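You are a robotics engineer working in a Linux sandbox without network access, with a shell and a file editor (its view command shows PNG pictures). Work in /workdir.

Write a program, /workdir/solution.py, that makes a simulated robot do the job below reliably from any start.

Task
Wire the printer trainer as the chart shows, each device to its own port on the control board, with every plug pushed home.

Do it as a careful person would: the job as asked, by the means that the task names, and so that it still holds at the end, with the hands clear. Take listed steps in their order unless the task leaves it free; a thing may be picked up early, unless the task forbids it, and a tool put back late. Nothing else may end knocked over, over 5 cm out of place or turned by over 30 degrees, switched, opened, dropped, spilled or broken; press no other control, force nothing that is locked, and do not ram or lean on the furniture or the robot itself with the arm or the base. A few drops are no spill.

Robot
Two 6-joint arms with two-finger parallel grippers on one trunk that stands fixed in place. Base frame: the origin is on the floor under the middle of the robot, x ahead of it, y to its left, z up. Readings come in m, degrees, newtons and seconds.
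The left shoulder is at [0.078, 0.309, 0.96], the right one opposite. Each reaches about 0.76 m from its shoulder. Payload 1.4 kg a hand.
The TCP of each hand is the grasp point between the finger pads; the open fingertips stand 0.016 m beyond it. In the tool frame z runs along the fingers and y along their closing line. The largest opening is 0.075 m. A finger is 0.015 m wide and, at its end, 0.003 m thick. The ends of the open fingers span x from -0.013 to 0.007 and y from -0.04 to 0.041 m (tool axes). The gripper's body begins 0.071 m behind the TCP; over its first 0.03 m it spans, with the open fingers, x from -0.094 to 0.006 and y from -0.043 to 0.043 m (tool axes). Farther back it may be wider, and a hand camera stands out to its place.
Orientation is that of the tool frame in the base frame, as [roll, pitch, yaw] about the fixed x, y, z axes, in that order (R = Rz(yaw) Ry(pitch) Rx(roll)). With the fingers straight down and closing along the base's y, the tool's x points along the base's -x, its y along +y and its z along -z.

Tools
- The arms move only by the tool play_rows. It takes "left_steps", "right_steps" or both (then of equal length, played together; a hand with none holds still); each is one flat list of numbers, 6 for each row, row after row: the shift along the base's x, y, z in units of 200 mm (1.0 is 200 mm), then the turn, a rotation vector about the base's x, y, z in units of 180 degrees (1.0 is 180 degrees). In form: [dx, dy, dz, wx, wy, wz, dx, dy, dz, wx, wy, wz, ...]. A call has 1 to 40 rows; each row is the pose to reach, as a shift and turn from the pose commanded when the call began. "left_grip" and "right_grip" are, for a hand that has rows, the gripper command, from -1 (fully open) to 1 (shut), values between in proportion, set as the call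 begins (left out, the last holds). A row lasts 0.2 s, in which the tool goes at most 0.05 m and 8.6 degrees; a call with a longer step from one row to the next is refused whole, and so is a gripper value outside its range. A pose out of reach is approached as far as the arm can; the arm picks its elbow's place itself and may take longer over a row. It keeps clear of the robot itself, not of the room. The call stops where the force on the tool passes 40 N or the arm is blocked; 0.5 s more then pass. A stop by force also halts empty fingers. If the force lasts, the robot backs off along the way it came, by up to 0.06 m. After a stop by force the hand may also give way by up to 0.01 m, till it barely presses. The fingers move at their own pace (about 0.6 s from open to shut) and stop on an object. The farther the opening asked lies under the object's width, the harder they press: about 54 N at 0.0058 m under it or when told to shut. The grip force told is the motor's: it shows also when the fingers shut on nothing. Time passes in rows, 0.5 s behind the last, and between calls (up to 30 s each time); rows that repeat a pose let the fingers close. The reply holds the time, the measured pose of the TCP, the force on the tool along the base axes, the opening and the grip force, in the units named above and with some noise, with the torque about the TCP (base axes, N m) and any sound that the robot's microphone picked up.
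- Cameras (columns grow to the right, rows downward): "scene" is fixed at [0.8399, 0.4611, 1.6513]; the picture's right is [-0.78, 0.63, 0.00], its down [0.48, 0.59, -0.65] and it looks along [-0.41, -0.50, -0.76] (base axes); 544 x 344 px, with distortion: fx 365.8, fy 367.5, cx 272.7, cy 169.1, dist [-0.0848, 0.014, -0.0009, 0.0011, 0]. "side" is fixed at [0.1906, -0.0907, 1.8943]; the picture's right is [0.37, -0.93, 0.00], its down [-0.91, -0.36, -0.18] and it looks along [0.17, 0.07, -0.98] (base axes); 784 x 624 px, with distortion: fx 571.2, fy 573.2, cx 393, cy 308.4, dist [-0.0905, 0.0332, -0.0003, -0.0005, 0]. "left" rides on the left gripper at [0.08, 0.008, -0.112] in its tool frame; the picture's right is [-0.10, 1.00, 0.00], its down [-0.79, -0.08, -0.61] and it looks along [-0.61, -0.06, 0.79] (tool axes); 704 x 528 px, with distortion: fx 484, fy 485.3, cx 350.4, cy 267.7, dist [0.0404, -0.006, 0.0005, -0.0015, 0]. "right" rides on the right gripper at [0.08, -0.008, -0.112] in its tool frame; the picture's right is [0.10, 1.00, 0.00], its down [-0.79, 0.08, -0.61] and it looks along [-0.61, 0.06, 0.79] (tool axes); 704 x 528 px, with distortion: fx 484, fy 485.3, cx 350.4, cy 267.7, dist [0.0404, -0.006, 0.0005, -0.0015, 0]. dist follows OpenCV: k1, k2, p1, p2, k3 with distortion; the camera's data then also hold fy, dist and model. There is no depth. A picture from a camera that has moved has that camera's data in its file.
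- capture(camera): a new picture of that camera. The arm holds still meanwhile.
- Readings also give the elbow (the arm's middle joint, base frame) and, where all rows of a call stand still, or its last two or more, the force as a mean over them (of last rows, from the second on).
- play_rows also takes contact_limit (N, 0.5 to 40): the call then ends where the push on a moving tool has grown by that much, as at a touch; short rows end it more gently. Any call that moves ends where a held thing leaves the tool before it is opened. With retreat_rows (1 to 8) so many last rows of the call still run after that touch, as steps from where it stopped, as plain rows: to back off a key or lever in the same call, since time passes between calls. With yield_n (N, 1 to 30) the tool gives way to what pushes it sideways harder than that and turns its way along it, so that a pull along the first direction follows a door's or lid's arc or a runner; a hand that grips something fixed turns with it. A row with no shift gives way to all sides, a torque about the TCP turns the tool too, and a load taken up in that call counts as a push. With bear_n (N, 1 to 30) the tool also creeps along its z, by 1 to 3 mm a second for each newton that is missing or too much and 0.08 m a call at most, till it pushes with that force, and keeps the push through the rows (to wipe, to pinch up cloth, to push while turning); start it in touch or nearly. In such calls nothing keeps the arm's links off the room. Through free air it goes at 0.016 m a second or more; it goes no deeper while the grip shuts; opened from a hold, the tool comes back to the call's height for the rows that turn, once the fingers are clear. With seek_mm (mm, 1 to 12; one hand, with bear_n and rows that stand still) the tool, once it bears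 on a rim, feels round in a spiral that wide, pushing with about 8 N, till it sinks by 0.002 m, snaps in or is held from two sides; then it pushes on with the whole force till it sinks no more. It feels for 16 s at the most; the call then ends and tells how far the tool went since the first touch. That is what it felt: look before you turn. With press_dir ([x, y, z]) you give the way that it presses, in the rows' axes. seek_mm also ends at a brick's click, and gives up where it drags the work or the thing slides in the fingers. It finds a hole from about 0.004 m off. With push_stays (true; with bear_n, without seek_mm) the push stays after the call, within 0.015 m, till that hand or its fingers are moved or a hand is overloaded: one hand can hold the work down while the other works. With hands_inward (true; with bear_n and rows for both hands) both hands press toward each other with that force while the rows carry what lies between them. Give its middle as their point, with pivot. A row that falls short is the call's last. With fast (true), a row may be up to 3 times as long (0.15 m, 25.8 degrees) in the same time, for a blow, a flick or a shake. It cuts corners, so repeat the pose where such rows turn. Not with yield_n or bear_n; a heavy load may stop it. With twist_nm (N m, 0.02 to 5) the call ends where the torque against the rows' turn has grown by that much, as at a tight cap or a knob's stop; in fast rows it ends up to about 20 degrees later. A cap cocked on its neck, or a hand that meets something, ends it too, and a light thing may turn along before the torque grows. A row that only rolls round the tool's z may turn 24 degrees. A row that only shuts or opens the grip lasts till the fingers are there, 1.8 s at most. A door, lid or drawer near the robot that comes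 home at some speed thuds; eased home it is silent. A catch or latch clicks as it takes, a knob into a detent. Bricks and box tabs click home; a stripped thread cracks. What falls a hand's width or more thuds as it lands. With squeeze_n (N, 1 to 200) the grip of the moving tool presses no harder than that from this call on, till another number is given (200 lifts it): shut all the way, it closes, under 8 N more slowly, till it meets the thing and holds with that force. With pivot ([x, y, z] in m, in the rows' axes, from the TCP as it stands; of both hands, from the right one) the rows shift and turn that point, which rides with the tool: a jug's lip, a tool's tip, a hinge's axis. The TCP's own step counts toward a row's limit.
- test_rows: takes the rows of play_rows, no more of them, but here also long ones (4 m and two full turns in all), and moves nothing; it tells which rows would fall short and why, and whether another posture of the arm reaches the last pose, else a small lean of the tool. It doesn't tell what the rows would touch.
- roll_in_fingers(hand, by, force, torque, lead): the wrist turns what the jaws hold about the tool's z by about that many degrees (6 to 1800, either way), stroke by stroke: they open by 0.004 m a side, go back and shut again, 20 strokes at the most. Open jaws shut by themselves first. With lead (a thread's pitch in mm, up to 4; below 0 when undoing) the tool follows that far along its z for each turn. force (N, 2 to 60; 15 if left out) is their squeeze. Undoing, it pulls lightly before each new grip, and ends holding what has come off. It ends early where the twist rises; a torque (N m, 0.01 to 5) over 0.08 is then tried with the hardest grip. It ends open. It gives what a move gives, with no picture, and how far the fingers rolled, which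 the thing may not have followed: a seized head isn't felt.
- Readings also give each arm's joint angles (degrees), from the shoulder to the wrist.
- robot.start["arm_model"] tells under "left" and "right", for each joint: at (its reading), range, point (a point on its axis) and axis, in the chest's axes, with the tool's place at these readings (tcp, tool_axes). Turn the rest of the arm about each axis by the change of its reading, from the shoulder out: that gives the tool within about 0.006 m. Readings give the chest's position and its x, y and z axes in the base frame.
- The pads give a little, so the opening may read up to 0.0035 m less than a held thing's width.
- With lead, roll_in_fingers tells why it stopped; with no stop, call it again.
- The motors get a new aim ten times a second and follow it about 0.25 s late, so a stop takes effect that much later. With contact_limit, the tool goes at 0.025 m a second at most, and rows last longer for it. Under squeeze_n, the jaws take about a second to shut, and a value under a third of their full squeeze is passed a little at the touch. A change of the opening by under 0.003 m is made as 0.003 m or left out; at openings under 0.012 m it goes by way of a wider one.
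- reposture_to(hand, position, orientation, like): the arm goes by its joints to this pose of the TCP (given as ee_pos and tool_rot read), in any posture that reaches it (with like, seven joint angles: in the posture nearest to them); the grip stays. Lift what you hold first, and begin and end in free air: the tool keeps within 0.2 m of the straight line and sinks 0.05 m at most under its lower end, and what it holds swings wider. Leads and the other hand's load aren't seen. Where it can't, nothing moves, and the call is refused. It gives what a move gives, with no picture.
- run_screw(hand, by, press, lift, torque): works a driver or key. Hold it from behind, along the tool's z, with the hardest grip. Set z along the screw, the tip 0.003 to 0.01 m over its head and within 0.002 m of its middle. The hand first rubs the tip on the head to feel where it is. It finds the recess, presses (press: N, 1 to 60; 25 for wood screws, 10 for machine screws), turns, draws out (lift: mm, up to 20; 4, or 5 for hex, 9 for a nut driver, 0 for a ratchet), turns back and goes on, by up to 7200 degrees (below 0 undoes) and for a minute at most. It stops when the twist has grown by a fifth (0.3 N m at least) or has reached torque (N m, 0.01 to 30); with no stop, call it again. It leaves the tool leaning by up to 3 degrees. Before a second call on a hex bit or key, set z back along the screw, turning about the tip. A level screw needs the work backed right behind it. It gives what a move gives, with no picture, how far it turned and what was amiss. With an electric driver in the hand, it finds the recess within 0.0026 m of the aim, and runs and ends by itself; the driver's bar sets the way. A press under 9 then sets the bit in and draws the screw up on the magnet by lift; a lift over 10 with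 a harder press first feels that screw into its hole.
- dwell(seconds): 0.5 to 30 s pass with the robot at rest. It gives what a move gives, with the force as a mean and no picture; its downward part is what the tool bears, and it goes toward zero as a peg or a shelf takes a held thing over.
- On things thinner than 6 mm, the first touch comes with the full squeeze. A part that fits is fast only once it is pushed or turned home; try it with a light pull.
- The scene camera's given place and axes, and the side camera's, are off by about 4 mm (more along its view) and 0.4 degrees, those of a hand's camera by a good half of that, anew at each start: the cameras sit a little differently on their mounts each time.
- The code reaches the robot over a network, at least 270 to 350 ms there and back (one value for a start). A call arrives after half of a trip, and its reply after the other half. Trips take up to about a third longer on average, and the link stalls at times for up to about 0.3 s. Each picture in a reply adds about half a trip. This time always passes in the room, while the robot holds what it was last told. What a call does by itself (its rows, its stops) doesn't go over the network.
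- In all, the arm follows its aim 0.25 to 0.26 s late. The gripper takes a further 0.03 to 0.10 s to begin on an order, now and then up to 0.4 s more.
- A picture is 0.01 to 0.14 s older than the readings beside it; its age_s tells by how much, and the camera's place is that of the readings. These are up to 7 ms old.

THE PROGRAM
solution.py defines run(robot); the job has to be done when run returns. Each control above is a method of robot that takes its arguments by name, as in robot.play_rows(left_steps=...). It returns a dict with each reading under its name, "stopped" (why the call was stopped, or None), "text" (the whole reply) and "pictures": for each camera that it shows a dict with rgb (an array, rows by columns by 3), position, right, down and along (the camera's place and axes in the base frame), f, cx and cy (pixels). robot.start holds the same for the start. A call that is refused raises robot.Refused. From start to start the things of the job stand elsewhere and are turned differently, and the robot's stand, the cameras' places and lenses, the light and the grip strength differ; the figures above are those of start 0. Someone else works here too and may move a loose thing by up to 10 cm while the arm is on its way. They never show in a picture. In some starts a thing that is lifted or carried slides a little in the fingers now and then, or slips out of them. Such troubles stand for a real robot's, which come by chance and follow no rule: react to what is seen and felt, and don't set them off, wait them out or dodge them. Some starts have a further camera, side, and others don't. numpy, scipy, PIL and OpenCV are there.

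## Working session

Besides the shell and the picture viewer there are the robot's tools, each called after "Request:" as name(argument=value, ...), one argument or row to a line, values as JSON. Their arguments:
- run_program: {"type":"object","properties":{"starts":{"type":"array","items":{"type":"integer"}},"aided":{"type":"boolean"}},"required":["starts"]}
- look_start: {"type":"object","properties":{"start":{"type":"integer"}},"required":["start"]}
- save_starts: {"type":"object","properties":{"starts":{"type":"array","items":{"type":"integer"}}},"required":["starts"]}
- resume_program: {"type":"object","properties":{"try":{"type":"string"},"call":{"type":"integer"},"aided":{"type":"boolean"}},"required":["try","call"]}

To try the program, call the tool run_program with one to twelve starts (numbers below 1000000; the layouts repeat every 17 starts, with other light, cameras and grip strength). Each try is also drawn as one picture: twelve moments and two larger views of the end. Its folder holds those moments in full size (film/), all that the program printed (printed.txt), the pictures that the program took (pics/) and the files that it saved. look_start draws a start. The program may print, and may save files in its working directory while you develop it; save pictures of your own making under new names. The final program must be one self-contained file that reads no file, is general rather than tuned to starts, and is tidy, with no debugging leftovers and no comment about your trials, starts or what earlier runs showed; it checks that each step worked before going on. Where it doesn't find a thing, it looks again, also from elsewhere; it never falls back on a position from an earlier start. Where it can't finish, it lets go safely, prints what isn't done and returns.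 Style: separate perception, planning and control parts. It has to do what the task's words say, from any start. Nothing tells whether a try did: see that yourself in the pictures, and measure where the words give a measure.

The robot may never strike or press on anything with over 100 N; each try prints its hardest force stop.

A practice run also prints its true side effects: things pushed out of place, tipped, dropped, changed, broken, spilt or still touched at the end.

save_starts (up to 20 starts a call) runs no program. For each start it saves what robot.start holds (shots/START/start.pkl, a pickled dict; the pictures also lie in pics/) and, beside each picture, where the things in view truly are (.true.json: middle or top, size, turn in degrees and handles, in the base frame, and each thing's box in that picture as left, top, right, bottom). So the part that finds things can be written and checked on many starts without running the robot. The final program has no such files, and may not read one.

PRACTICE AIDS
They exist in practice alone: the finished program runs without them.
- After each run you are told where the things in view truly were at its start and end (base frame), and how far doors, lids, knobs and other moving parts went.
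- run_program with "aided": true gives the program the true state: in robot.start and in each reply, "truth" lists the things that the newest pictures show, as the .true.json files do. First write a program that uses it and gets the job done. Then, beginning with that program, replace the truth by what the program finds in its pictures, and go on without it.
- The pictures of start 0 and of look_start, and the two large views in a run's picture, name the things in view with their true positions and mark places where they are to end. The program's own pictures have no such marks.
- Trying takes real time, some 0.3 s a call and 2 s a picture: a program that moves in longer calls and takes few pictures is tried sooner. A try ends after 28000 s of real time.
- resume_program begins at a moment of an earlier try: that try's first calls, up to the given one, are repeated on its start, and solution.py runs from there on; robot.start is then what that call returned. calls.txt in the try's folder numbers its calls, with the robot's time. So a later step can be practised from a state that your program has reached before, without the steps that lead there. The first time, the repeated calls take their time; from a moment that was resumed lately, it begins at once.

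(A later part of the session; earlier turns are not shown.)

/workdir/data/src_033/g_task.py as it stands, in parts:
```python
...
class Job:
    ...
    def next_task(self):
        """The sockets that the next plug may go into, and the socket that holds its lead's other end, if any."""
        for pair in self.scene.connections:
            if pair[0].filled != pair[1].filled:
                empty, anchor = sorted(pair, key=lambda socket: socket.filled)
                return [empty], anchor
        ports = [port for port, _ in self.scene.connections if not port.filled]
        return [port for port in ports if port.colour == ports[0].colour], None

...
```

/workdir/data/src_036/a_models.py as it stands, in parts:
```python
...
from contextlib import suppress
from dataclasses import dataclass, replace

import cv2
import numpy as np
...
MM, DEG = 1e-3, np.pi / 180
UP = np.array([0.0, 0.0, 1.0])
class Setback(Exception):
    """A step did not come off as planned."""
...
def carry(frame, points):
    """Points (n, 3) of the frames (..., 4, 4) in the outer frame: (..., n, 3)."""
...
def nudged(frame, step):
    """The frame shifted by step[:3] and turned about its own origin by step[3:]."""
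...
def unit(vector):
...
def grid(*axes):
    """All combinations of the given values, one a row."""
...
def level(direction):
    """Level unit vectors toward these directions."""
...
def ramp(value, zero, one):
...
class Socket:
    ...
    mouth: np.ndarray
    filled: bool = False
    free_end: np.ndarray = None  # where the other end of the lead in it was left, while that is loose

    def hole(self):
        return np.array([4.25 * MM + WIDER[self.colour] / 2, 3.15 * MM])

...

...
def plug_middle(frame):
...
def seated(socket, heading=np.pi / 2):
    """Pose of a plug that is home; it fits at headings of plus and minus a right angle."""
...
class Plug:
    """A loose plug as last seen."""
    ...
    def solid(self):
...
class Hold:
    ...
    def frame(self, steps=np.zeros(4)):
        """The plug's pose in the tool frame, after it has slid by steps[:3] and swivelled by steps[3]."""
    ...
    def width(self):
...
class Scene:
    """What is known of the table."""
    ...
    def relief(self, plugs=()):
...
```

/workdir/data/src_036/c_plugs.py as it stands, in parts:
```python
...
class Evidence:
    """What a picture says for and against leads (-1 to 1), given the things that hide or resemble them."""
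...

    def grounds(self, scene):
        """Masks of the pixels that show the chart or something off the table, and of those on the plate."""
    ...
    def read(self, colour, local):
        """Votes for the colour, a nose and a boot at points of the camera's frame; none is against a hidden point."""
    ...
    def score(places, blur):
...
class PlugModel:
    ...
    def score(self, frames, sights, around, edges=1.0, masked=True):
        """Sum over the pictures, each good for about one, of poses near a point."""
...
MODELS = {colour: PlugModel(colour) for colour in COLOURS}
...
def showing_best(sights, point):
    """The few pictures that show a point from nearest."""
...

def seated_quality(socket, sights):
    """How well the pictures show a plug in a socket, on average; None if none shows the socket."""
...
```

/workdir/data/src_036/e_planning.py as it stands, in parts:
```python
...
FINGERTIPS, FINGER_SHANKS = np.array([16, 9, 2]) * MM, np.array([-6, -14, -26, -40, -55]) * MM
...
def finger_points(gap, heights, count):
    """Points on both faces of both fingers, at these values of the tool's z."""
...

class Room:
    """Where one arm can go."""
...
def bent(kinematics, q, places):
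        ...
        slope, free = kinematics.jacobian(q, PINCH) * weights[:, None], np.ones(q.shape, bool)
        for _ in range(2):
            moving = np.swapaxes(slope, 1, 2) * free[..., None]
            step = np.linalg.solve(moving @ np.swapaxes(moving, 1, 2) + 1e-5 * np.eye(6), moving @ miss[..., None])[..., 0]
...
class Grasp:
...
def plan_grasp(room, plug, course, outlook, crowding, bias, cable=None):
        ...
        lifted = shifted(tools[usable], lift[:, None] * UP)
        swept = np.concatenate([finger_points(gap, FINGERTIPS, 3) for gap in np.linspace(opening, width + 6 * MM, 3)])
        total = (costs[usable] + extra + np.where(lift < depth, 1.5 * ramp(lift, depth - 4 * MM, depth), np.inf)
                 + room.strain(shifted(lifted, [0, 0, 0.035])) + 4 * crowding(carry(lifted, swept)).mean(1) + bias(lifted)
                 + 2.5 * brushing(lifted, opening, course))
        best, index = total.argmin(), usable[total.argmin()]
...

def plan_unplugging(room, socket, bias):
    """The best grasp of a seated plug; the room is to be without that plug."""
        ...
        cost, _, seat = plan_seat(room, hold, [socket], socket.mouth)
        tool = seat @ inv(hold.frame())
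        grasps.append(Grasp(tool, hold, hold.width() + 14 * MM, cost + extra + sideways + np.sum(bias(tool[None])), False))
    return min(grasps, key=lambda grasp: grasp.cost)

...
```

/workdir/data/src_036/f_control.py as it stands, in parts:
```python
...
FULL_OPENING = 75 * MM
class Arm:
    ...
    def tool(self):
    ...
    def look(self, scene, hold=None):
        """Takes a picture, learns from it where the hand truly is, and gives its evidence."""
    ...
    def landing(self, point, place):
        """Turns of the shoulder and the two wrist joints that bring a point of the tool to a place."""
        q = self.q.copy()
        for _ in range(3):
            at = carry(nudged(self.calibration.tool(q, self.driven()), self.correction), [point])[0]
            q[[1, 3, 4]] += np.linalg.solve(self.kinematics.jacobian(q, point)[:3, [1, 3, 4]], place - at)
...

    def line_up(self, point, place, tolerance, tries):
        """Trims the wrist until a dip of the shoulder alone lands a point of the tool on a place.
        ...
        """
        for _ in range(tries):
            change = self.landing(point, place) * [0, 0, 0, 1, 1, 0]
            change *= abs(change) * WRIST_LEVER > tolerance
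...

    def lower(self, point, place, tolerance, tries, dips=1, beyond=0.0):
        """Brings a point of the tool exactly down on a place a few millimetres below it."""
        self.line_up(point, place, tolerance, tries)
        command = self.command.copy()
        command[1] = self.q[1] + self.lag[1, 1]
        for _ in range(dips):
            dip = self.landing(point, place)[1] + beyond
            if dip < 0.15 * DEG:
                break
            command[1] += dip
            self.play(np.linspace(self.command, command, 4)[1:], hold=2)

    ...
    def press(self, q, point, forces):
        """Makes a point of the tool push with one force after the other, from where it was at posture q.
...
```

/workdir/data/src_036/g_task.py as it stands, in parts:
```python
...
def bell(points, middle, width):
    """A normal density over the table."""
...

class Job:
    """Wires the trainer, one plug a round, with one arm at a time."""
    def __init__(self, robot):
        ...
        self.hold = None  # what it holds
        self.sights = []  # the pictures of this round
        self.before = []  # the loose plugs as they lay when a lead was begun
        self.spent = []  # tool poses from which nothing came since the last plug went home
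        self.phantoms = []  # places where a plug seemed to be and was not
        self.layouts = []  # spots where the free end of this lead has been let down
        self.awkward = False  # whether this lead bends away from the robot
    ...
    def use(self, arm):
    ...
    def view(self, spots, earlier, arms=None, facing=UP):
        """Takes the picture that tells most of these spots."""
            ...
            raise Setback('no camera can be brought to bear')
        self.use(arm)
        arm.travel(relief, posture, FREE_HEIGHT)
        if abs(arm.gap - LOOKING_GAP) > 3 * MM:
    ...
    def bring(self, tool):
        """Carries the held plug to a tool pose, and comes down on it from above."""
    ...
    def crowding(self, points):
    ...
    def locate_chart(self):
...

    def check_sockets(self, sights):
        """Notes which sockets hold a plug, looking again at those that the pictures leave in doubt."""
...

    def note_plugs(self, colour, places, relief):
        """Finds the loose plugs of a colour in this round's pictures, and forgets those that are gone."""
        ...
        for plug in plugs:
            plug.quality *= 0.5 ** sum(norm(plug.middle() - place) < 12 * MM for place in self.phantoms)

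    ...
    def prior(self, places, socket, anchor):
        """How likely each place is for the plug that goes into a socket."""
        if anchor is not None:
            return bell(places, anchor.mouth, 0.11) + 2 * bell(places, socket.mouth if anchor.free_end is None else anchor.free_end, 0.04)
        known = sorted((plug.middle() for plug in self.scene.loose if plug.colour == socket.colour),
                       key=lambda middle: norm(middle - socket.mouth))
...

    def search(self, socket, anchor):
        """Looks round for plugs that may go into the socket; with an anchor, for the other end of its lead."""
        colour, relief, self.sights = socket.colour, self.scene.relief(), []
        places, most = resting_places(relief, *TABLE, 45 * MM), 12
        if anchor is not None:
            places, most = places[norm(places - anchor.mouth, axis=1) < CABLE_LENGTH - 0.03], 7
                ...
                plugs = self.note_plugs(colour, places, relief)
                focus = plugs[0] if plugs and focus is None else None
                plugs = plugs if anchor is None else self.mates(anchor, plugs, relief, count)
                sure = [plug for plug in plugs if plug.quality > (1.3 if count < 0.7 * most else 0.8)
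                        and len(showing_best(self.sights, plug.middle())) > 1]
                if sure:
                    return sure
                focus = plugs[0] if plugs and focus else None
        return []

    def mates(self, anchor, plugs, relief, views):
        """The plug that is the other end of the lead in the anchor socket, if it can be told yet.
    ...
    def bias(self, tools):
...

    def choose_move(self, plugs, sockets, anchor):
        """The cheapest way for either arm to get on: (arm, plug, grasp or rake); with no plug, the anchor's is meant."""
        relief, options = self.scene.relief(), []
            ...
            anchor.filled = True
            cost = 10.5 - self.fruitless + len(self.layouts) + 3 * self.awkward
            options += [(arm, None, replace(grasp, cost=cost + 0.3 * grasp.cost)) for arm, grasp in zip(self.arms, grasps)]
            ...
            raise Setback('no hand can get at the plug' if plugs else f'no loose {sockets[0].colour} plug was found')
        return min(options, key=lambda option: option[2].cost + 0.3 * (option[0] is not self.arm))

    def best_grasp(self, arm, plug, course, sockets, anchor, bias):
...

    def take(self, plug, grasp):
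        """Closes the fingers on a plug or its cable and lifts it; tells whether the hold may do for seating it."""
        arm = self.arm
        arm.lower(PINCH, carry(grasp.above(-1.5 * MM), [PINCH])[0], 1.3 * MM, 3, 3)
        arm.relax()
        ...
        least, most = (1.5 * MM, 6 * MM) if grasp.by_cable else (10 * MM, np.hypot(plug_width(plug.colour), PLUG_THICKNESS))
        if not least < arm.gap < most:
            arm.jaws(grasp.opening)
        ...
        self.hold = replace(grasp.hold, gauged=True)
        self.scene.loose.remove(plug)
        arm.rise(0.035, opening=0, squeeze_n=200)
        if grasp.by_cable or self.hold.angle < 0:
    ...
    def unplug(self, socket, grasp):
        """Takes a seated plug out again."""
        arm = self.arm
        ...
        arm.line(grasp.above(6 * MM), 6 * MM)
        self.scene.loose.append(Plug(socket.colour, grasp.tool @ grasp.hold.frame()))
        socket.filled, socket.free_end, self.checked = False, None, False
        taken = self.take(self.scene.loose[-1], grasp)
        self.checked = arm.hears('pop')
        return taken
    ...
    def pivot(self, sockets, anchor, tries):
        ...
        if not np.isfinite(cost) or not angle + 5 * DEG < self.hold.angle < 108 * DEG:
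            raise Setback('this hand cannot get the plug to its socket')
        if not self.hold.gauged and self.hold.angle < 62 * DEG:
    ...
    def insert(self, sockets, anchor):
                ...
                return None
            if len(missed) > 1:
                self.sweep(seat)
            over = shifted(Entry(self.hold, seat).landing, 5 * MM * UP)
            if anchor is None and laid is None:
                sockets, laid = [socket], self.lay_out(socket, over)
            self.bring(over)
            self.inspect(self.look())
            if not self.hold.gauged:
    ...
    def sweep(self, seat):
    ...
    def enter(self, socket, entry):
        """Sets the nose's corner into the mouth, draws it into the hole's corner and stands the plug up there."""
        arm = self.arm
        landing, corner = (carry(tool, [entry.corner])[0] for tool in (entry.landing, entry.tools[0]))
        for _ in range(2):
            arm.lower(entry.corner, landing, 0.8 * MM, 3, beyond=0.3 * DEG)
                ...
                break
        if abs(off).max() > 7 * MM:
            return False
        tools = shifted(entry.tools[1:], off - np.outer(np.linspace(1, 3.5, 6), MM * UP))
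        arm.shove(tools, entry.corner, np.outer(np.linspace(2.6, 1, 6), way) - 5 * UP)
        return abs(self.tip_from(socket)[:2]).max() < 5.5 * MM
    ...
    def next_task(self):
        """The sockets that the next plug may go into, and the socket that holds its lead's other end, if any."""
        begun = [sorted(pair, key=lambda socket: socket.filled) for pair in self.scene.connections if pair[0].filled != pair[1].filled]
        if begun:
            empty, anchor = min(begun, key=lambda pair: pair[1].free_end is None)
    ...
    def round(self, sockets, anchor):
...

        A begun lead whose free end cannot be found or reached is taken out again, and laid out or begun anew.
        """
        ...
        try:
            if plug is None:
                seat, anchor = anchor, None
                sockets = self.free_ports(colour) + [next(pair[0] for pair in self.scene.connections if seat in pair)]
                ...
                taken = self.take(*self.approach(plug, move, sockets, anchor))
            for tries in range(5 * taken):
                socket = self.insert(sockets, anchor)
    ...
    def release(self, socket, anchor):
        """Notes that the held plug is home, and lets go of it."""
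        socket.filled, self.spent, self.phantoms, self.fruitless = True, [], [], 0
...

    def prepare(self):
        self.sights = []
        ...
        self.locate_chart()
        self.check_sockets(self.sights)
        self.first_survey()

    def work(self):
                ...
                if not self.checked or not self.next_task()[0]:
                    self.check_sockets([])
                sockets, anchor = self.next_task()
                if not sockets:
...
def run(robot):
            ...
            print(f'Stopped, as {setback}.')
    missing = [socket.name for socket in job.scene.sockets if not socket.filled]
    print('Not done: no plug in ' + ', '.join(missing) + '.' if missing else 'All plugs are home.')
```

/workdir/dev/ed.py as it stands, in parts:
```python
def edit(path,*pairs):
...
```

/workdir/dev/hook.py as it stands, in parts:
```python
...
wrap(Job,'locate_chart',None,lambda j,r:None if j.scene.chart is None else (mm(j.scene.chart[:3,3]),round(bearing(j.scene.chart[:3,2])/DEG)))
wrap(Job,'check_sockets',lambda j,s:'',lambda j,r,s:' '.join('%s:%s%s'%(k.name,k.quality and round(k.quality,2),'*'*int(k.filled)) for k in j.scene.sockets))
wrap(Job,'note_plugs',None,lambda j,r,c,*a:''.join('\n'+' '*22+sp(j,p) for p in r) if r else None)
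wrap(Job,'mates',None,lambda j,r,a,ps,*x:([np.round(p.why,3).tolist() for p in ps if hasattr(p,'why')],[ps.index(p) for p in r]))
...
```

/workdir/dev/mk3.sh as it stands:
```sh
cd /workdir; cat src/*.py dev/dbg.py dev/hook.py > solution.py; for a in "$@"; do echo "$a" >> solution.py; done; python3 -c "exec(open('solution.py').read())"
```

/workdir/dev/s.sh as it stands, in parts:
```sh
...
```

```bash
cd /workdir; cat > dev/e60.py <<'E'
exec(open('/workdir/dev/ed.py').read())
edit('src/a_models.py',
"from dataclasses import dataclass, replace\n","from dataclasses import dataclass, replace\nfrom functools import cached_property\n",
"    filled: bool = False\n","    filled: bool = False\n    proud: bool = False  # its plug stands too high, as with a cable caught under it\n    snags: int = 0  # how often its plug was to be pulled out for that\n")
edit('src/c_plugs.py',
"    def grounds(self, scene):",'''    @cached_property
    def unbiased(self):
        """The same picture, read as if no socket held a plug."""
        return Evidence(self.view, self.white, Scene())

    def grounds(self, scene):''',
("def seated_quality",None),'''SEATED_STEPS = grid([0], [0], np.arange(-2, 8.1, 0.5) * MM, np.arange(-6, 7, 3) * DEG, np.arange(-8, 9, 4) * DEG, [0])


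def fit_seated(socket, sights):
    """How well the pictures show a plug in a socket (below 0: it is empty), and how far that stands proud of home."""
    frames, middle = nudged(seated(socket), SEATED_STEPS), plug_middle(seated(socket))
    showing = [sight.unbiased for sight in showing_best(sights, middle)]
    if not showing:
        return 0.1, 0.0
    prior = -0.004 * (norm(SEATED_STEPS[:, 3:], axis=1) / (3.5 * DEG)) ** 2
    qualities, outlines = (MODELS[socket.colour].score(frames, showing, middle, edges) / len(showing) + prior for edges in (1, 4))
    return qualities.max(), SEATED_STEPS[outlines.argmax(), 2]
''')
edit('src/e_planning.py',
"class Room:",'''def finger_sweep(opening, width):
    """Points that the fingertips pass through as they close on a thing of this width."""
    return np.concatenate([finger_points(gap, FINGERTIPS, 3) for gap in np.linspace(opening, width + 6 * MM, 3)])


class Room:''',
"        swept = np.concatenate([finger_points(gap, FINGERTIPS, 3) for gap in np.linspace(opening, width + 6 * MM, 3)])\n","",
"4 * crowding(carry(lifted, swept)).mean(1) + bias(lifted)\n                 + 2.5","bias(lifted)\n                 + 4 * crowding(carry(lifted, finger_sweep(opening, width))).mean(1) + 2.5",
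"def plan_unplugging(room, socket, bias):","def plan_unplugging(room, socket, crowding, bias):",
("        tool = seat @ inv(hold.frame())\n        grasps.append","    return min(grasps"),
'''        tool, opening = seat @ inv(hold.frame()), hold.width() + 14 * MM
        cost += extra + sideways + np.sum(bias(tool[None])) + 8 * crowding(carry(tool, finger_sweep(opening, hold.width()))).mean()
        grasps.append(Grasp(tool, hold, opening, cost, False))
''')
edit('src/f_control.py',
'''            dip = self.landing(point, place)[1] + beyond
            if dip < 0.15 * DEG:
                break
            command[1] += dip
''','''            dip = self.landing(point, place)[1]
            if dip + beyond / 3 < 0.15 * DEG:
                break
            command[1] += dip + beyond
''',
"def lower(self, point, place, tolerance, tries, dips=1, beyond=0.0):","def lower(self, point, place, tolerance, beyond=0.0):",
"        self.line_up(point, place, tolerance, tries)\n","        self.line_up(point, place, tolerance)\n",
"        for _ in range(dips):\n","        for _ in range(3):\n",
"def line_up(self, point, place, tolerance, tries):","def line_up(self, point, place, tolerance):",
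"        for _ in range(tries):\n","        for _ in range(3):\n",
'''a few millimetres below it."""''','''a few millimetres below it, aiming beyond by an angle."""''')
edit('src/g_task.py',
"        self.layouts = []  #","        self.sought = []  # places of the plugs that were gone for since then\n        self.layouts = []  #",
("    def check_sockets(self, sights):","    def note_plugs"),'''    def check_sockets(self):
        for _ in range(6):
            unseen = [socket.mouth for socket in self.scene.sockets if len(showing_best(self.sights, socket.mouth + 10 * MM * UP)) < 2]
            if unseen:
                self.sights.append(self.view(unseen + 30 * MM * UP, self.sights))
        for socket in self.scene.sockets:
            self.check_socket(socket)
        self.checked = True

    def check_socket(self, socket):
        """Sees whether a socket holds a plug and whether that is home; what is not as believed is looked at all round."""
        quality, rise = fit_seated(socket, self.sights)
        for count in range(5):
            if quality > 0.25 and rise < (1.7 if count else 1.2) * MM if socket.filled else quality < 0:
                break
            spots = Plug(socket.colour, seated(socket)).solid() + 6 * MM * UP
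            self.sights.append(self.view(spots, self.sights, facing=unit(level(2.4 * count) + 0.6 * UP)))
            quality, rise = fit_seated(socket, self.sights)
        socket.filled = quality > (0.05 if socket.filled else 0.2)
        socket.proud = socket.filled and rise > 2.2 * MM

''',
"plug.quality *= 0.5 ** sum(norm(plug.middle() - place) < 12 * MM for place in self.phantoms)","plug.quality *= 0.5 ** times_at(plug, self.phantoms)",
"class Job:",'''def times_at(plug, places):
    """How many of the places are that of the plug."""
    return sum(norm(plug.middle() - place) < 12 * MM for place in places)


class Job:''',
("        known = sorted((plug.middle() for plug","    def search"),'''        known = sorted((plug for plug in self.scene.loose if plug.colour == socket.colour),
                       key=lambda plug: norm(plug.middle() - socket.mouth))
        known = [plug for plug in known if norm(plug.middle() - known[0].middle()) < 0.2]
        return 0.15 * bell(places, 0 * UP, 0.3) + sum(
            bell(places, plug.middle(), 0.12 if times_at(plug, self.sought) else 0.03) / len(known) for plug in known)

''',
'''        """Looks round for plugs that may go into the socket; with an anchor, for the other end of its lead."""''',
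'''        """Looks round for plugs that may go into the socket; with an anchor, for the other end of its lead.

        A lone plug that was gone for in vain does not end the search, for its lead's other end may lie better.
        """''',
("                focus = plugs[0] if plugs and focus is None else None\n","    def mates"),'''                plugs = plugs if anchor is None else self.mates(anchor, plugs, relief, count)
                sure = [plug for plug in plugs if plug.quality > (1.3 if count < 0.7 * most else 0.8)
                        and len(showing_best(self.sights, plug.middle())) > 1]
                if sure and (anchor is not None or len(sure) > 1 or not times_at(sure[0], self.sought)):
                    break
                focus = next((plug for plug in plugs if plug not in sure and focus is None), None)
        return sure

''',
'''    def choose_move(self, plugs, sockets, anchor):
        """The cheapest way for either arm to get on: (arm, plug, grasp or rake); with no plug, the anchor's is meant."""''',
'''    def choose_move(self, plugs, sockets, anchor, pullable):
        """The cheapest way for either arm to get on: (arm, plug, grasp or rake); with no plug, the pullable socket's is meant."""''',
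("        if anchor is not None:\n            anchor.filled = False","            cost = 10.5"),'''        if pullable is not None:
            pullable.filled = False
            relief, pullable.filled = self.relief(), True
            grasps = [plan_unplugging(Room(arm.calibration, relief, 1.5 * DEG), pullable, self.crowding, self.bias) for arm in self.arms]
''',
"        return min(options, key=lambda option: option[2].cost + 0.3 * (option[0] is not self.arm))",
"        return min(options, key=lambda option: option[2].cost + 0.3 * (option[0] is not self.arm)\n                   + (option[1] is not None and times_at(option[1], self.sought)))",
"    def take(self, plug, grasp):","    def take(self, plug, grasp, widest=FULL_OPENING):",
"1.3 * MM, 3, 3)","1.3 * MM)",
"        if not least < arm.gap < most:","        if not least < arm.gap < min(most, widest):",
"        self.scene.loose.remove(plug)\n","        self.scene.loose = [other for other in self.scene.loose if other is not plug]\n",
'''        """Takes a seated plug out again."""''','''        """Takes a seated plug out again; fingers that stay too far apart have caught a cable with it."""''',
("        self.scene.loose.append(Plug(socket.colour, grasp.tool @","        self.checked = arm.hears"),'''        socket.filled, socket.proud, socket.free_end, self.checked = False, False, None, False
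        taken = self.take(Plug(socket.colour, seated(socket)), grasp, grasp.hold.width() + (0.6 + 0.2 * self.fruitless) * MM)
''',
"            raise Setback('this hand cannot get the plug to its socket')",
"""            self.scene.loose = [plug for plug in self.scene.loose if norm(plug.middle() - socket.mouth) > 0.06]  # may be gone
            raise Setback('this hand cannot get the plug to its socket')""",
'''            if len(missed) > 1:
                self.sweep(seat)
            over =''','''            over =''',
"            self.bring(over)\n","            if len(missed) > 1 or socket.snags:\n                self.sweep(seat)\n            self.bring(over)\n",
'''        """Sets the nose's corner into the mouth, draws it into the hole's corner and stands the plug up there."""''',
'''        """Sets the nose's corner into the mouth, draws it into the hole's corner and stands the plug up there.

        Once the nose has met one wall, the push against that is eased so that it can slide along to the other.
        """''',
("        for _ in range(2):\n            arm.lower(entry.corner","        if abs(off).max() > 7"),'''        arm.lower(entry.corner, landing, 0.8 * MM, 0.3 * DEG)
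        touching, shares = arm.q, np.ones(2)
        for forces in ([0, 0, 0, 1, 2, 2.7, 3], [3, 4, 4.7, 5], [5, 5, 5]):
            arm.press(touching, entry.corner, np.outer(forces, shares @ entry.ways) - 1.3 * UP)
            off = carry(arm.tool(), [entry.corner])[0] - corner
            short = -entry.ways @ off
            self.slid = forces[-1] + (forces[0] == 5), -short, off[2]
            if short.max() < 1.3 * MM or abs(off).max() > 9 * MM:
                break
            shares = 1 - 0.7 * ramp(short.max() - short, 0, 1.5 * MM)
''',
"np.outer(np.linspace(2.6, 1, 6), way) - 5 * UP)","np.outer(np.linspace(2.6, 1, 6), entry.ways.sum(0)) - 5 * UP)",
("        begun = [sorted(pair","        if begun:"),'''        for pair in self.scene.connections:
            for socket, other in (pair, pair[::-1]):
                if socket.proud and socket.snags < 3:
                    return [socket], other if other.filled else None
        begun = [sorted(pair, key=lambda socket: socket.filled) for pair in self.scene.connections if pair[0].filled != pair[1].filled]
''',
("        A begun lead whose free end cannot","        self.use(arm)\n        if isinstance"),'''        A plug that stands proud is pulled out and seated again.  So is the first plug of a lead whose free end
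        cannot be found or reached, which lays the lead out anew.
        """
        colour, proud = sockets[0].colour, sockets[0].proud
        sockets[0].snags += proud
        if anchor is None and colour != 'black':
            self.locate_chart()
        plugs, pullable = ([], sockets[0]) if proud else (self.search(sockets[0], anchor), anchor)
        arm, plug, move = self.choose_move(plugs, sockets, anchor, pullable)
        self.fruitless += 1
        if anchor is None or plug is None:
            self.before = [other for other in self.scene.loose if other.colour == colour and other not in plugs[:bool(anchor)]]
        else:
            anchor.free_end = plug.middle()
        if plug is not None:
            self.sought.append(plug.middle())
''',
("            if plug is None:\n                seat, anchor","            for tries in range(5"),'''            if plug is not None:
                taken = self.take(*self.approach(plug, move, sockets, anchor))
            elif proud:
                taken = self.unplug(pullable, move)
            else:
                sockets, anchor = self.free_ports(colour) + [pair[0] for pair in self.scene.connections if anchor in pair], None
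                taken = self.unplug(pullable, move)
                if self.awkward or len(self.layouts) > 2:
                    taken, self.layouts = False, []
''',
('        """Notes that the held plug is home','    def prepare'),'''        """Lets go of a plug that has snapped in, and sees whether it is home."""
        socket.filled, self.spent, self.sought, self.phantoms, self.fruitless = True, [], [], [], 0
        if anchor is not None:
            anchor.free_end, self.layouts = None, []
        self.let_go(max(self.arm.gap + 8 * MM, 18 * MM))
        self.sights = [self.look()]
        self.check_socket(socket)

''',
"        self.check_sockets(self.sights)\n","        self.check_sockets()\n",
"                    self.check_sockets([])\n","                    self.sights = []\n                    self.check_sockets()\n",
"if not socket.filled]\n    print('Not done: no plug in '","if not socket.filled or socket.proud]\n    print('Not done: no plug is home in '",
)
edit('dev/hook.py',
("wrap(Job,'check_sockets'","wrap(Job,'note_plugs'"),'''wrap(Job,'check_sockets',lambda j:'',lambda j,r:' '.join('%s:%s'%(k.name,'*'*int(k.filled)+'!'*int(k.proud)) for k in j.scene.sockets))
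FITS=[]
_fit_seated=fit_seated
def fit_seated(s,v):
    r=_fit_seated(s,v); FITS.append('%.2f/%.1f'%(r[0],r[1]*1e3)); return r
def checked(j,r,s):
    o=' '.join(FITS); n=len(FITS); FITS.clear()
    if n>1 or 'release' in STACK: return '%s %s %s%s %s'%(s.name,o,'filled' if s.filled else 'EMPTY',' PROUD'*bool(s.proud),truth_near(j,s.mouth+9.5*MM*UP))
wrap(Job,'check_socket',None,checked)
wrap(Job,'release',None,None)
''')
E
python3 dev/e60.py; sh dev/mk3.sh DIAG=False; grep -n "^@dataclass" -A1 src/a_models.py; cat dev/sum.py | head -60
```

```text
124:@dataclass(eq=False)
125-class Socket:
--
233:@dataclass(eq=False)
234-class Plug:
--
248:@dataclass
249-class Hold:
import sys,re,glob
# one line a round
for name in sys.argv[1:]:
  for f in sorted(glob.glob('/workdir/runs/'+(name.replace('_','_start') if '_' in name else name+'_start*')+'/out.txt'),key=lambda f:int(re.search(r'start(\d+)',f)[1])):
    print('##',f.split('/')[-2]); cur=''; n=0; t=0; looks=0
    for l in open(f):
        m=re.match(r' *(\d+) +([\d.]+) +(.*)',l)
        if not m:
            if '>>' in l: cur+=' STOP'
            elif l.startswith(('Not done','All plugs','Stopped','Traceback')) or 'Error' in l: cur+='\n'+l.strip()[:100]
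            continue
        n,t,s=int(m[1]),float(m[2]),m[3]
        if s.startswith('round ='):
            if cur: print(cur)
            k=re.findall(r"'([^']+)'",s); cur='%d %s'%(n,k[0].replace('port ','p').replace(' MOTOR','M')+'+'*(len(k)>1)); looks=0
        elif s.startswith('look'): looks+=1
        elif s.startswith('choose_move') and 'UNPLUG' in s: cur+=' v%d %s UNPLUG'%(looks,s.split('-> ')[1][0].upper())
        elif s.startswith('lay_out ->'): cur+=' LO%s%s'%(s.split('[')[1].split(']')[0].replace('.','').split()[1],'away'*('AWAY' in s)+'?'*('bend 0' in s))
        elif s.startswith('choose_move'):
            g=re.search(r'-> (\w)\w+ \[(.*?)\] cost ([\d.]+).*\] (-?\d+)\.\d( side)?',s); cur+=' v%d %s[%s] c%.0f t%s%s%s'%(looks,g[1].upper(),' '.join(g[2].replace('.','').split()),float(g[3]),g[4],'s'*bool(g[5]),' CABLE'*('CABLE' in s)+' RAKE'*('RAKE' in s))
        elif s.startswith('inspect'):
            a=re.search(r'\] (-?\d+)\.\d( side)?',s); last=a[1]+'s'*bool(a[2])
            if cur.endswith('>'): cur+=last
        elif s.startswith('pivot'): cur+=' P'
        elif s.startswith('feel'): cur+=('t' if float(s.split('[')[1].split(']')[0].split()[2])>25 else 'l')+last+('?' if 'missed' in s else '')+'>'
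        elif s.startswith('gauge'): cur+=' g%s'%re.search(r'\] (-?\d+)\.\d',s)[1]
        elif s.startswith('sweep'): cur+=' sw'
        elif s.startswith('enter'): cur+=' e' if 'True' in s else ' E!'
        elif s.startswith('insert ->'): cur+=' =%s'%s.split('SEATED ')[1].replace('port ','p').replace(' MOTOR','M')
        elif s.startswith('lay_down ->'): cur+=' lay'
        elif s.startswith('HEARD') and ('pop' in s or 'thud' in s or 'crack' in s): cur+=' %s@%d'%(s[6:].upper(),n)
        elif s.startswith('!!') and 'was stopped' not in s: cur+=' !'+s[3:].replace('the plug ','').replace('the ','')[:38]
        elif s.startswith('check_sockets ->'): cur+=' chk%d'%s.count('*')
        elif s.startswith('end'): cur+='\n%d %.0f %s'%(n,t,s)
    print(cur)
```

```bash
cd /workdir; cat >> dev/hook.py <<'E'
FAKE=False
_fs2=fit_seated
def fit_seated(s,v):
    r=_fs2(s,v); return (r[0],3e-3) if FAKE and s.filled and s.snags==0 else r
E
sh dev/mk3.sh DIAG=False FAKE=True MOST_ROUNDS=4 LIMIT=600
```

```text
(no output)
```

Request:
run_program(
  starts=[47,48],
  aided=true,
)

```text
start 47: the program ran to its end; ended at 516 s after 212 calls; force stops 0; side effects: none; picture: runs/037_start47/film.png
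truly, at the start (base frame, m): black lead middle [0.233, 0.129, 0.743]; black plug middle [0.229, 0.03, 0.746], turned -171.0 degrees; black plug middle [0.268, 0.037, 0.746], turned -171.0 degrees; black lead middle [0.223, -0.573, 0.743]; black plug middle [0.252, -0.478, 0.746], turned -29.0 degrees; black plug middle [0.287, -0.497, 0.746], turned -29.0 degrees; black lead middle [0.395, 0.127, 0.743]; black plug middle [0.344, 0.043, 0.746], turned 161.0 degrees; black plug middle [0.381, 0.029, 0.746], turned 161.0 degrees; black lead middle [0.407, -0.584, 0.743]; black plug middle [0.388, -0.487, 0.746], turned -1.0 degrees; black plug middle [0.428, -0.487, 0.746], turned -1.0 degrees; yellow lead middle [0.459, 0.153, 0.743]; yellow plug middle [0.431, 0.059, 0.746], turned 175.0 degrees; yellow plug middle [0.471, 0.055, 0.746], turned 175.0 degrees; blue lead middle [0.526, -0.612, 0.743]
truly, at the end (base frame, m): black lead middle [0.434, -0.122, 0.818]; black plug middle [0.433, -0.185, 0.778], turned 0.0 degrees; black plug middle [0.354, -0.12, 0.784], turned 179.0 degrees; black lead middle [0.223, -0.573, 0.743]; black plug middle [0.252, -0.478, 0.746], turned -29.0 degrees; black plug middle [0.287, -0.497, 0.746], turned -29.0 degrees; black lead middle [0.395, 0.127, 0.743]; black plug middle [0.344, 0.043, 0.746], turned 161.0 degrees; black plug middle [0.381, 0.029, 0.746], turned 161.0 degrees; black lead middle [0.407, -0.584, 0.743]; black plug middle [0.388, -0.487, 0.746], turned -1.0 degrees; black plug middle [0.428, -0.487, 0.746], turned -1.0 degrees; yellow lead middle [0.459, 0.153, 0.743]; yellow plug middle [0.431, 0.059, 0.746], turned 175.0 degrees; yellow plug middle [0.471, 0.055, 0.746], turned 175.0 degrees; blue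 lead middle [0.526, -0.612, 0.743]

start 48: the program ran to its end; ended at 506 s after 197 calls; force stops 0; side effects: lead x b is still touched; lead x is still touched; picture: runs/037_start48/film.png
truly, at the start (base frame, m): black lead middle [0.257, 0.302, 0.743]; black plug middle [0.251, 0.203, 0.746], turned -172.0 degrees; black plug middle [0.29, 0.209, 0.746], turned -172.0 degrees; black lead middle [0.257, -0.431, 0.743]; black plug middle [0.288, -0.337, 0.746], turned -29.0 degrees; black plug middle [0.323, -0.356, 0.746], turned -29.0 degrees; black lead middle [0.328, 0.256, 0.743]; black plug middle [0.33, 0.157, 0.746], turned -167.0 degrees; black plug middle [0.369, 0.166, 0.746], turned -167.0 degrees; black lead middle [0.409, -0.467, 0.743]; black plug middle [0.383, -0.369, 0.746], turned 7.0 degrees; black plug middle [0.407, -0.372, 0.746], turned 16.0 degrees; yellow lead middle [0.456, 0.253, 0.743]; yellow plug middle [0.421, 0.161, 0.746], turned 171.0 degrees; yellow plug middle [0.461, 0.155, 0.746], turned 171.0 degrees; blue lead middle [0.478, -0.453, 0.743]
truly, at the end (base frame, m): black lead middle [0.39, -0.029, 0.787]; black plug middle [0.354, 0.03, 0.784], turned 1.0 degrees; black plug middle [0.432, -0.041, 0.784], turned 0.0 degrees; black lead middle [0.257, -0.431, 0.743]; black plug middle [0.288, -0.337, 0.746], turned -29.0 degrees; black plug middle [0.323, -0.356, 0.746], turned -29.0 degrees; black lead middle [0.328, 0.256, 0.743]; black plug middle [0.331, 0.157, 0.746], turned -168.0 degrees; black plug middle [0.369, 0.166, 0.746], turned -167.0 degrees; black lead middle [0.409, -0.467, 0.743]; black plug middle [0.383, -0.369, 0.746], turned 7.0 degrees; black plug middle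 [0.407, -0.372, 0.746], turned 16.0 degrees; yellow lead middle [0.456, 0.253, 0.743]; yellow plug middle [0.421, 0.161, 0.746], turned 171.0 degrees; yellow plug middle [0.461, 0.155, 0.746], turned 171.0 degrees; blue lead middle [0.478, -0.453, 0.743]
```

```bash
cd /workdir; sh dev/s.sh 037; sh dev/lg.sh 037_48 85 200 | cut -c1-170; grep -h "check_socket ->" runs/037_start47/out.txt
```

```text
## 037_start47
 chk0
37 pX+ v2 R[-143 277 10] c4 t76 Pl77>22 g23 LO55 e =pX
109 pX v0 L UNPLUG POP@118 g25 LO98? sw e =pX
146 XM v2 R[-185 144 11] c6 t71s Pt74s>16s g15 e =XM
212 516 end, cpu 52 real 604 mem 421
## 037_start48
 chk0
36 pX+ v2 L[-160 294 7] c5 t73 Pl76>4 g3 LO192 e =pX
112 pX v0 L UNPLUG POP@121 LO136? sw e =pX
147 XM v2 L[-166 140 10] c6 t69 Pl73>23 g27
197 506 end, cpu 48 real 601 mem 420
87 inspect hold [-8.9 -0.2 18] 2.2 G q42.32 tip [-48.5 115.7 46.3] gap 15.8 [err [-0.3 -0.4 0]]
91 lower off [0.1 -0 -1.4] F [-2 0.7 1.9]
92 press 1 tip [-57 122 32.5]
93 press 1 tip [-57.7 122.3 32.6]
94 press 1 tip [-58.3 121.9 32.7]
95 shove 5.2 off [-4.3 -1.1 3.3] [-90 -3 -1] F [-4 5.2 7.1]
95 enter port X True [-0.8 -2.4 -2.3] slid 6 [-1.1 -3.8]
96 press 12 tip [-58.3 117.6 30.9]
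97 press 16 tip [-56.4 118.6 27.5]
97 push_home SNAP
98 insert SEATED port X
112 check_socket port X 0.63/0.5 0.60/-0.5 0.66/-0.5 0.64/0.0 0.69/0.0 0.69/0.0 filled PROUD [err [-0.1 -0 0.2]]
112 == 'port X' anchor None
112 choose_move left UNPLUG cost 11.5 hold [-0.4 0 13.2] 21.0
118 lower off [-0.8 0.9 -0.1] F [-0.7 -0.5 2.1]
122 inspect hold [-1.8 -0.1 11.7] 23.6 G q44.64 tip [-55.8 120.4 64.5] gap 15.8 [err [-0.7 0.5 1.5]]
122 take gap 15.8
122 unplug True
124 lay_out [-175 136 7] [-91 -6 8] bend 0
129 shove 0.0 off [1.9 -9.5 -1.2] [-90 -26 0] F [3.4 -3.8 -1]
129 sweep 1
134 inspect hold [-1.8 0.1 12] 21.5 G q48.13 tip [-48.3 122.6 43] gap 15.8 [err [-0.1 0.8 1.1]]
137 lower off [-1 0.8 -1.3] F [-0.6 0.7 3.6]
138 press 1 tip [-62.4 118.9 32.9]
139 press 1 tip [-63.8 118.5 32.8]
140 press 1 tip [-63.8 118.5 32.8]
141 shove 5.2 off [1.1 0 3.2] [-90 -22 0] F [4.2 -0.2 6.1]
141 enter port X True [-0.4 1.4 -2.3] slid 6 [-1.5 1.7]
142 press 12 tip [-54.9 121.8 31.4]
143 press 16 tip [-54.1 123.2 27.7]
143 push_home SNAP
144 insert SEATED port X
147 check_socket port X 0.86/0.5 filled [err [-0.1 -0 0.2]]
147 == 'X MOTOR' anchor port X
152 mates ([[-10.97, 0.0, 138.167, 10.36, 6.0]], [0])
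152 search 2 views 1 found
152 choose_move left [-166 140 10] cost 5.8 [-61 5 0] hold [1.9 0 13.9] 69.1 open 41
155 refind black [-166 140 10] [119 16 -5] q0.91/ [err [0 -0.8 1.6]]
158 refind black [-166 140 10] [119 16 -5] q0.91/ [err [-0.1 -0.8 1.6]]
160 lower off [-0.9 2.1 -1.4] F [-1.5 1 1.5]
164 inspect hold [-0 0.2 11.5] 73.1 q50.16 tip [-174.1 156.8 36.2] gap 15.8 [err [0.3 -0.7 0.7]]
164 take gap 15.8
168 inspect hold [0 0.2 11.4] 73.8 q48.83 tip [65.8 207.8 9.1] gap 16.2 [err [0.4 0.3 1.5]]
169 shove 3.0 off [1.6 0.1 -0.4] [75 -24 -0] F [-5 6.7 1]
170 feel -0.1 wall [65 200 6] 90
172 shove 2.2 off [1.1 3.9 -0.6] [76 -24 0] F [-0.5 2.9 -3.3]
173 shove 2.9 off [1.5 3.4 -0.7] [75 -24 0] F [-0.4 5.2 -2.8]
174 shove 3.6 off [1.1 3.1 -2.3] [76 -24 -0] F [2.2 4.3 -2.9]
175 shove 4.1 off [0.6 3 -4] [76 -24 -0] F [3 3.6 -3]
176 shove 4.6 off [1 2.1 -2.6] [75 -24 0] F [0.6 5.3 -3.1]
177 shove 5.0 off [0.1 4.1 -6.9] [75 -23 0] F [7.6 0.1 -3.7]
178 shove 5.5 off [-0.5 4 -8] [75 -23 0] F [7.9 -0.4 -3.9]
179 shove 5.5 off [-0.7 2.7 -4.7] [75 -21 1] F [8.6 -0.3 -2.7]
180 shove 5.5 off [-0.5 0.7 -4.4] [75 -16 0] F [8.8 0.5 -1.5]
181 shove 5.5 off [-0.4 -2.4 -3.5] [75 -5 0] F [5.2 1.5 -2.2]
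181 swivel goal 21 hold [-5.9 0.2 15.9] 25.8
184 inspect hold [-7.7 0.2 15.1] 23.2 q44.28 tip [65.8 213.1 11.1] gap 15.8 [err [0.4 0.4 1.2]]
188 shove 0.0 off [-0.1 0.3 14.5] [75 -5 -0] F [-1.3 0.7 10.3]
188 sink 24 True
190 inspect hold [-8 0.2 15.5] 27.2 G q46.11 tip [27.5 215.2 0.8] gap 15.8 [err [-0.9 0.7 0.5]]
190 gauge hold [-8 0.2 15.5] 27.2 G
194 inspect hold [-7.8 -0.2 15.3] 30.2 G q43.20 tip [30.6 58.4 40.1] gap 15.8 [err [-0.2 0.3 0.8]]
196 lower off [-0.6 1.2 -1.3] F [-0.2 0.5 4.8]
197 press 1 tip [17.3 54 27]
 109  291.6      check_socket -> port X 0.88/0.5 0.73/0.0 0.71/0.0 0.71/-0.5 0.75/-0.5 0.75/-0.5 filled PROUD [err [-0.1  0.   0.2] yaw 179.0 tilt 0]
 146  365.4      check_socket -> port X 0.70/1.0 filled [err [-0.1  0.   0.2] yaw 180.0 tilt 1]
```

```bash
cd /workdir; sh dev/s.sh 036_34 036_35 036_40 036_42 036_45 036_46 | grep -v -E "^[0-9]+ [A-Za-z+ ]+ v[0-9] [RL]\[[-0-9 ]+\] c[0-9]+ t[0-9]+s? P[lt][0-9]+s?>[0-9]+s? g[0-9]+ (LO[-0-9]+(away)? )?e (STOP )?=[A-Za-z ]+$"
```

```text
## 036_start34
 chk0
36 pX+ v2 L[-75 266 7] c6 t75 Pl74> !shove a pose is out of reach lay
69 pX+ v2 R[-188 170 7] c7 t74 Pl78>60 P g33l43> !pivot a pose is out of reach lay
131 pX+ v2 L[-125 257 11] c4 t32 !sit lay
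159 pX+ v2 L[-115 295 11] c6 t28 g32 LO57 E! g32 e =pX
217 XM v2 R[-179 76 11] c6 t68 Pl74>36 g44 Pl42>18 g17 e =XM
295 pY+ v2 L[-118 208 14] c10 t83s !empty
318 pY+ v2 L[-119 195 20] c9 t85 P !cannot lay
344 pY+ v2 L[-98 258 13] c9 t-80 lay
545 ZM v2 R[-169 -2 9] c8 t68 Pl73>55 P g58l60>26 g28 e STOP =ZM
688 YM v7 R UNPLUG POP@713 LO63? E! !sit lay
742 pY v2 R[-71 197 21] c8 t-84s lay
767 pY v2 R[-79 160 22] c8 t75s Pl72s>21s g25 LO16? E! g32 e =pY
898 pSTOP v3 R[42 256 6] c15 RAKE
910 pSTOP v3 L[-27 243 7] c14 t89 CABLE lay
933 pSTOP v3 R[-114 174 20] c5 t79s Pl81s>30s g30 LO-104? e =pSTOP
997 END STOP v2 R[-147 -86 13] c6 t67s Pl70s>26s g27 E! g24 e =END STOP
1067 pFAN v3 R[47 -219 7] c4 t75s Pl75>8 g9 LO-27? E! g9 e =pFAN
1213 pHEAT v3 L[115 259 6] c15 RAKE
1226 pHEAT v3 L[154 252 6] c16 RAKE STOP
1238 pHEAT v3 L[152 254 6] c16 RAKE
1250 pHEAT v3 L[11 242 6] c10 t71 P !cannot lay
1279 pHEAT v3 R[-108 178 19] c7 t90 Pl88>15 g15 LO-64 E! g15 e =pHEAT
1360 HEATER v2 R[-150 -38 12] c6 t75s Pl77s>27s g25 Pl52s?>31s g19 P g49l81s?>44s P g21 e =HEATER chk14
All plugs are home.
1470 3200 end, cpu 200 real 3963 mem 325
## 036_start35
 chk0
92 XM v2 L[-181 129 12] c10 t82s P !pivot there is no wall to tip against lay
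228 YM v2 R[-178 26 11] c7 t57 Pl58> !shove a pose is out of reach lay
264 YM v4 R[-2 -127 19] c7 t-62 lay
296 YM v4 R[-14 -139 18] c7 t-96 lay
325 YM v3 R[-11 -144 18] c9 t-92 lay
478 EXTRUDER v2 R[-188 -55 11] c9 t61s Pl67s>36s g36 Pl38s>32s g32 e STOP =EXTRUDER
552 pZ v3 R[-170 -204 10] c9 t63s Pl68s>32s g32 LO98? E! g28 e STOP STOP g27 sw E! g26 sw e STOP STOP g27 sw e =pZ
731 ZM v2 R[-157 62 13] c9 t61s P !cannot lay
757 ZM v2 R[-186 -27 10] c11 t85s P !cannot lay
784 ZM v2 R UNPLUG POP@802 LO65? e STOP E! g34 sw P g31 LO107? e =pZ
881 ZM v3 L[-153 47 14] c8 t32s !gone
895 ZM v4 L[-154 58 14] c6 t30s g30 e =ZM
941 pSTOP v3 L[8 242 6] c5 t75 Pl76>12 g11 P !cannot lay
991 pSTOP v3 L[-21 209 17] c9 t72 P !sit lay
1144 pFAN v3 R[58 -280 6] c7 t76 Pl75>25 g0 !overtipped lay
1253 FAN v2 R[-187 -18 8] c10 t73s P !cannot lay
1280 FAN v2 L[-207 -68 10] c9 t72 P !sit lay
1312 FAN v2 L[-116 162 24] c9 t74 Pl72>49 P g4 e =FAN
1368 pHEAT v3 L[132 279 7] c14 t123 P !cannot lay
1396 pHEAT v3 R[-112 -177 19] c4 t83s Pl85s>28s g29 LO-184? E! g24 e =pHEAT
1489 HEATER v2 R[-186 -130 10] c7 t80 P
1509 3334 end, cpu 195 real 4305 mem 327
## 036_start40
 chk0
95 XM v2 L[-178 165 8] c5 t70 Pl74>50 P g51l50>20 g25 e =XM
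169 pY+ v2 L[-159 230 7] c6 t75 Pl76>22 g20 LO18 E! g21 e =pY
373 EXTRUDER v4 R UNPLUG POP@393 LO23? e =pE
461 pZ v2 R[-47 -286 7] c5 t72 Pl75>78 Pt75>41 P g36l38>9 g10 LO95 e =pZ
557 ZM v2 L[-177 61 10] c9 t47 P !gauge could not be gauged lay
658 pSTOP v3 L[44 308 6] c15 t89 CABLE lay
680 pSTOP v3 L[7 239 9] c10 t63s P !cannot lay
707 pSTOP v3 R[-121 182 19] c8 t80s Pl80s>21s g20 LO-105? E! g18 e =pSTOP
785 END STOP v2 R UNPLUG POP@798 LO24? STOP g19 e =pSTOP
833 END STOP v3 R[-155 -62 13] c12 t77 Pl79>21 g21 e e =END STOP
918 pFAN v3 R[92 -304 17] c8 t72s Pl74?>74 Pt74>34 g25 LO-26? e =pFAN
989 FAN v7 R UNPLUG POP@1015 P g42 POP@1023l43>29 STOP THUD@1038 lay chk9
1054 pSTOP v4 R[32 -276 7] c10 t-85s lay
1084 pSTOP v2 R[-73 -262 8] c9 t83s !turned
1106 pSTOP v2 R UNPLUG POP@1121 LO-96? e =pSTOP
1141 END STOP v4 R[-195 -18 14] c10 t23 !turned
1156 END STOP v5 R UNPLUG POP@1178 LO22? e =pSTOP
1198 END STOP v3 R[-156 -23 14] c12 t53s !empty
1220 END STOP v2 R[-147 -10 13] c12 t49 CABLE lay
1240 END STOP v2 R[-106 -170 22] c4 t78 Pl81>31 g31 E! g30 e STOP =END STOP
1376 FAN v2 R UNPLUG POP@1391 lay
1401 pFAN v6 R[-145 -138 8] c11 t79 CABLE lay
1429 pFAN v3 R[-78 -217 10] c6 t71s
1450 3259 end, cpu 213 real 4303 mem 327
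## 036_start42
 chk0
36 pX+ v2 R[-54 220 7] c2 t81 Pl82>111 P !cannot lay
75 pX+ v2 R[-103 311 8] c6 t93 Pl93>48 P g61l62>26 g28 LO58 e =pX
154 XM v7 R UNPLUG POP@180 LO183? e =pX
198 XM v7 R UNPLUG POP@222 LO102? e =pX
242 XM v5 R[-186 107 11] c7 t51 P !travel a pose is out of reach lay
276 XM v2 R[-6 33 23] c6 t61s Pt69s>27s g25 E! g28 E! g27 sw e =XM
367 pY+ v2 R[-19 112 21] c8 t92s !gone
375 pY+ v2 R[-144 60 9] c14 RAKE STOP
441 YM v2 R[-137 51 22] c8 t66s Pt78s>24s g20 E! g21 e STOP =YM
576 EXTRUDER v2 R[-179 -54 8] c6 t72 Pt74>77 Pt70>32 g34 e =EXTRUDER
643 pZ v2 R[-182 -258 8] c9 t82 Pl85?>86 Pl87>13 g10 LO101 e =pZ
712 ZM v2 L[-199 84 10] c8 t63 Pl69>49 P g50l53>32 g33 e =ZM
787 pSTOP v3 R[-12 245 7] c7 t92 Pl80?>95 Pt95>16 g16 LO-96 e =pSTOP
860 END STOP v2 R[-195 -105 11] c8 t52 Pl59>37 g50 Pl50>18 g18 e =END STOP
993 FAN v2 R[-152 -20 12] c10 t66s Pt69s>4s g2 !overtipped lay
1038 FAN v2 R[-75 -165 22] c6 t75 Pl76>24 g24 e e =FAN
1110 pHEAT v3 R[174 210 6] c13 t126 Pt110>110 P !cannot lay
1159 pHEAT v3 R[-93 -213 10] c4 t79 Pl80>18 g23 LO-68 e e =pHEAT
1250 HEATER v7 R UNPLUG POP@1275 LO-178? e =pHEAT
1294 HEATER v4 R[-206 -216 7] c6 t57s P !gauge there is no bare spot to gauge o lay
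1337 HEATER v2 R[-132 -272 7] c5 t73 Pl76>28 g26 e =HEATER chk14
All plugs are home.
1403 3094 end, cpu 245 real 4257 mem 322
## 036_start45
 chk0
36 pX+ v2 L[-160 309 7] c5 t72 P g61l63> STOP lay
253 YM v3 R[-153 62 13] c7 t56 Pl55>24 g23 Pt106> !shove a pose is out of reach lay
315 YM v3 R[-30 -120 29] c8 t13s e =YM
350 pZ+ v9 R[-64 -221 7] c4 t72 Pl75>17 g16 LO-62 e e g15 sw E! g15 sw e g15 sw e sw E! g15 sw E! g15 sw e !insert does not go in lay
621 pZ+ v2 R[-132 -282 7] c5 t73 Pl74>30 g30 LO-24 e g20 e =pE
718 EXTRUDER v2 R[-184 -28 9] c6 t74 Pl74>66 P STOPt60>29 g30 e =EXTRUDER
785 pZ v2 R[-85 -169 23] c6 t65s Pt52s>42s P g42t45s>20s g19 LO97? e =pZ
856 ZM v2 L[-146 67 14] c6 t66 Pl63>29 g32 E! g32 e =ZM
928 pSTOP v3 L[2 247 6] c10 t-83 lay
955 pSTOP v3 R[-91 176 19] c6 t78s Pl76>60 P g49l49>32 g36 Pl37>14 g14 LO-105? e STOP =pSTOP
1111 pFAN v3 R[178 -216 6] c11 t85 !empty
1130 pFAN v3 R[186 -218 6] c13 t78 Pl113>33 g91 Pl93>97 P !cannot lay
1261 FAN v2 R[-182 -53 9] c7 t75 Pl72>15 g29 g16 e =FAN
1322 pHEAT v3 L[122 256 6] c12 t-54 lay
1353 pHEAT v3 R[-88 188 19] c8 t89 Pl87>112 P !cannot lay
1397 pHEAT v3 R[-68 -169 24] c2 t42 P g57l59>27 g25 LO-60 e =pHEAT
1464 HEATER v7 R UNPLUG POP@1490 LO-175? e e =pHEAT
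1527 HEATER v3 R[-155 -252 6] c5 t74 P
1547 3309 end, cpu 191 real 4301 mem 330
## 036_start46
 chk0
208 YM v2 R[-170 42 9] c6 t73 Pl72>52 P g51l52>49 P g50l49>49 P g45l47>50 P g49l49>52 lay
404 pZ+ v4 R[15 -290 6] c8 t80 Pl76>29 g30 Pl30>23 g23 LO-28away e =pE
490 EXTRUDER v2 R[-148 40 15] c10 t54s !empty
624 ZM v2 R[-166 -1 10] c6 t60 P !pivot right arm is held back lay
652 ZM v5 L[-9 181 26] c8 t97s Pl95s> !sit lay
715 ZM v2 R[-34 195 30] c5 t66s Pt81s>34s g34 e STOP STOP e STOP STOP =ZM
817 pSTOP v3 R[30 224 6] c8 t75 Pl76>18 g18 LO24 e e =pSTOP
900 END STOP v2 R[-168 -1 8] c7 t72s P !pivot right arm is held back lay
932 END STOP v5 R[-34 -183 30] c8 t130s !sit lay
964 END STOP v3 R[-19 -168 27] c8 t-151 lay
993 END STOP v4 R[-23 -178 38] c8 t-169 lay
1023 END STOP v2 R UNPLUG POP@1039 g15 LO-22? e =pSTOP
1067 END STOP v2 L[-100 10 45] c10 t-102s !gone
1081 END STOP v5 R[-100 10 47] c11 t148 P !cannot lay
1173 pFAN v3 R[82 -269 6] c4 t75 P !sit lay
1206 pFAN v3 R[-30 -178 19] c3 t79 P !sit lay
1238 pFAN v3 R[-68 -174 18] c2 t74 Pl75>23 g22 LO-26 e e =pFAN
1380 pHEAT v3 L[132 287 6] c12 t71 P !cannot lay
1409 pHEAT v3 R[-26 180 19] c8 t86s Pl89>21 g30 LO-68? e =pHEAT
1484 HEATER v3 R[-149 -50 12] c10 t54s P
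1506 3295 end, cpu 179 real 4305 mem 316
```

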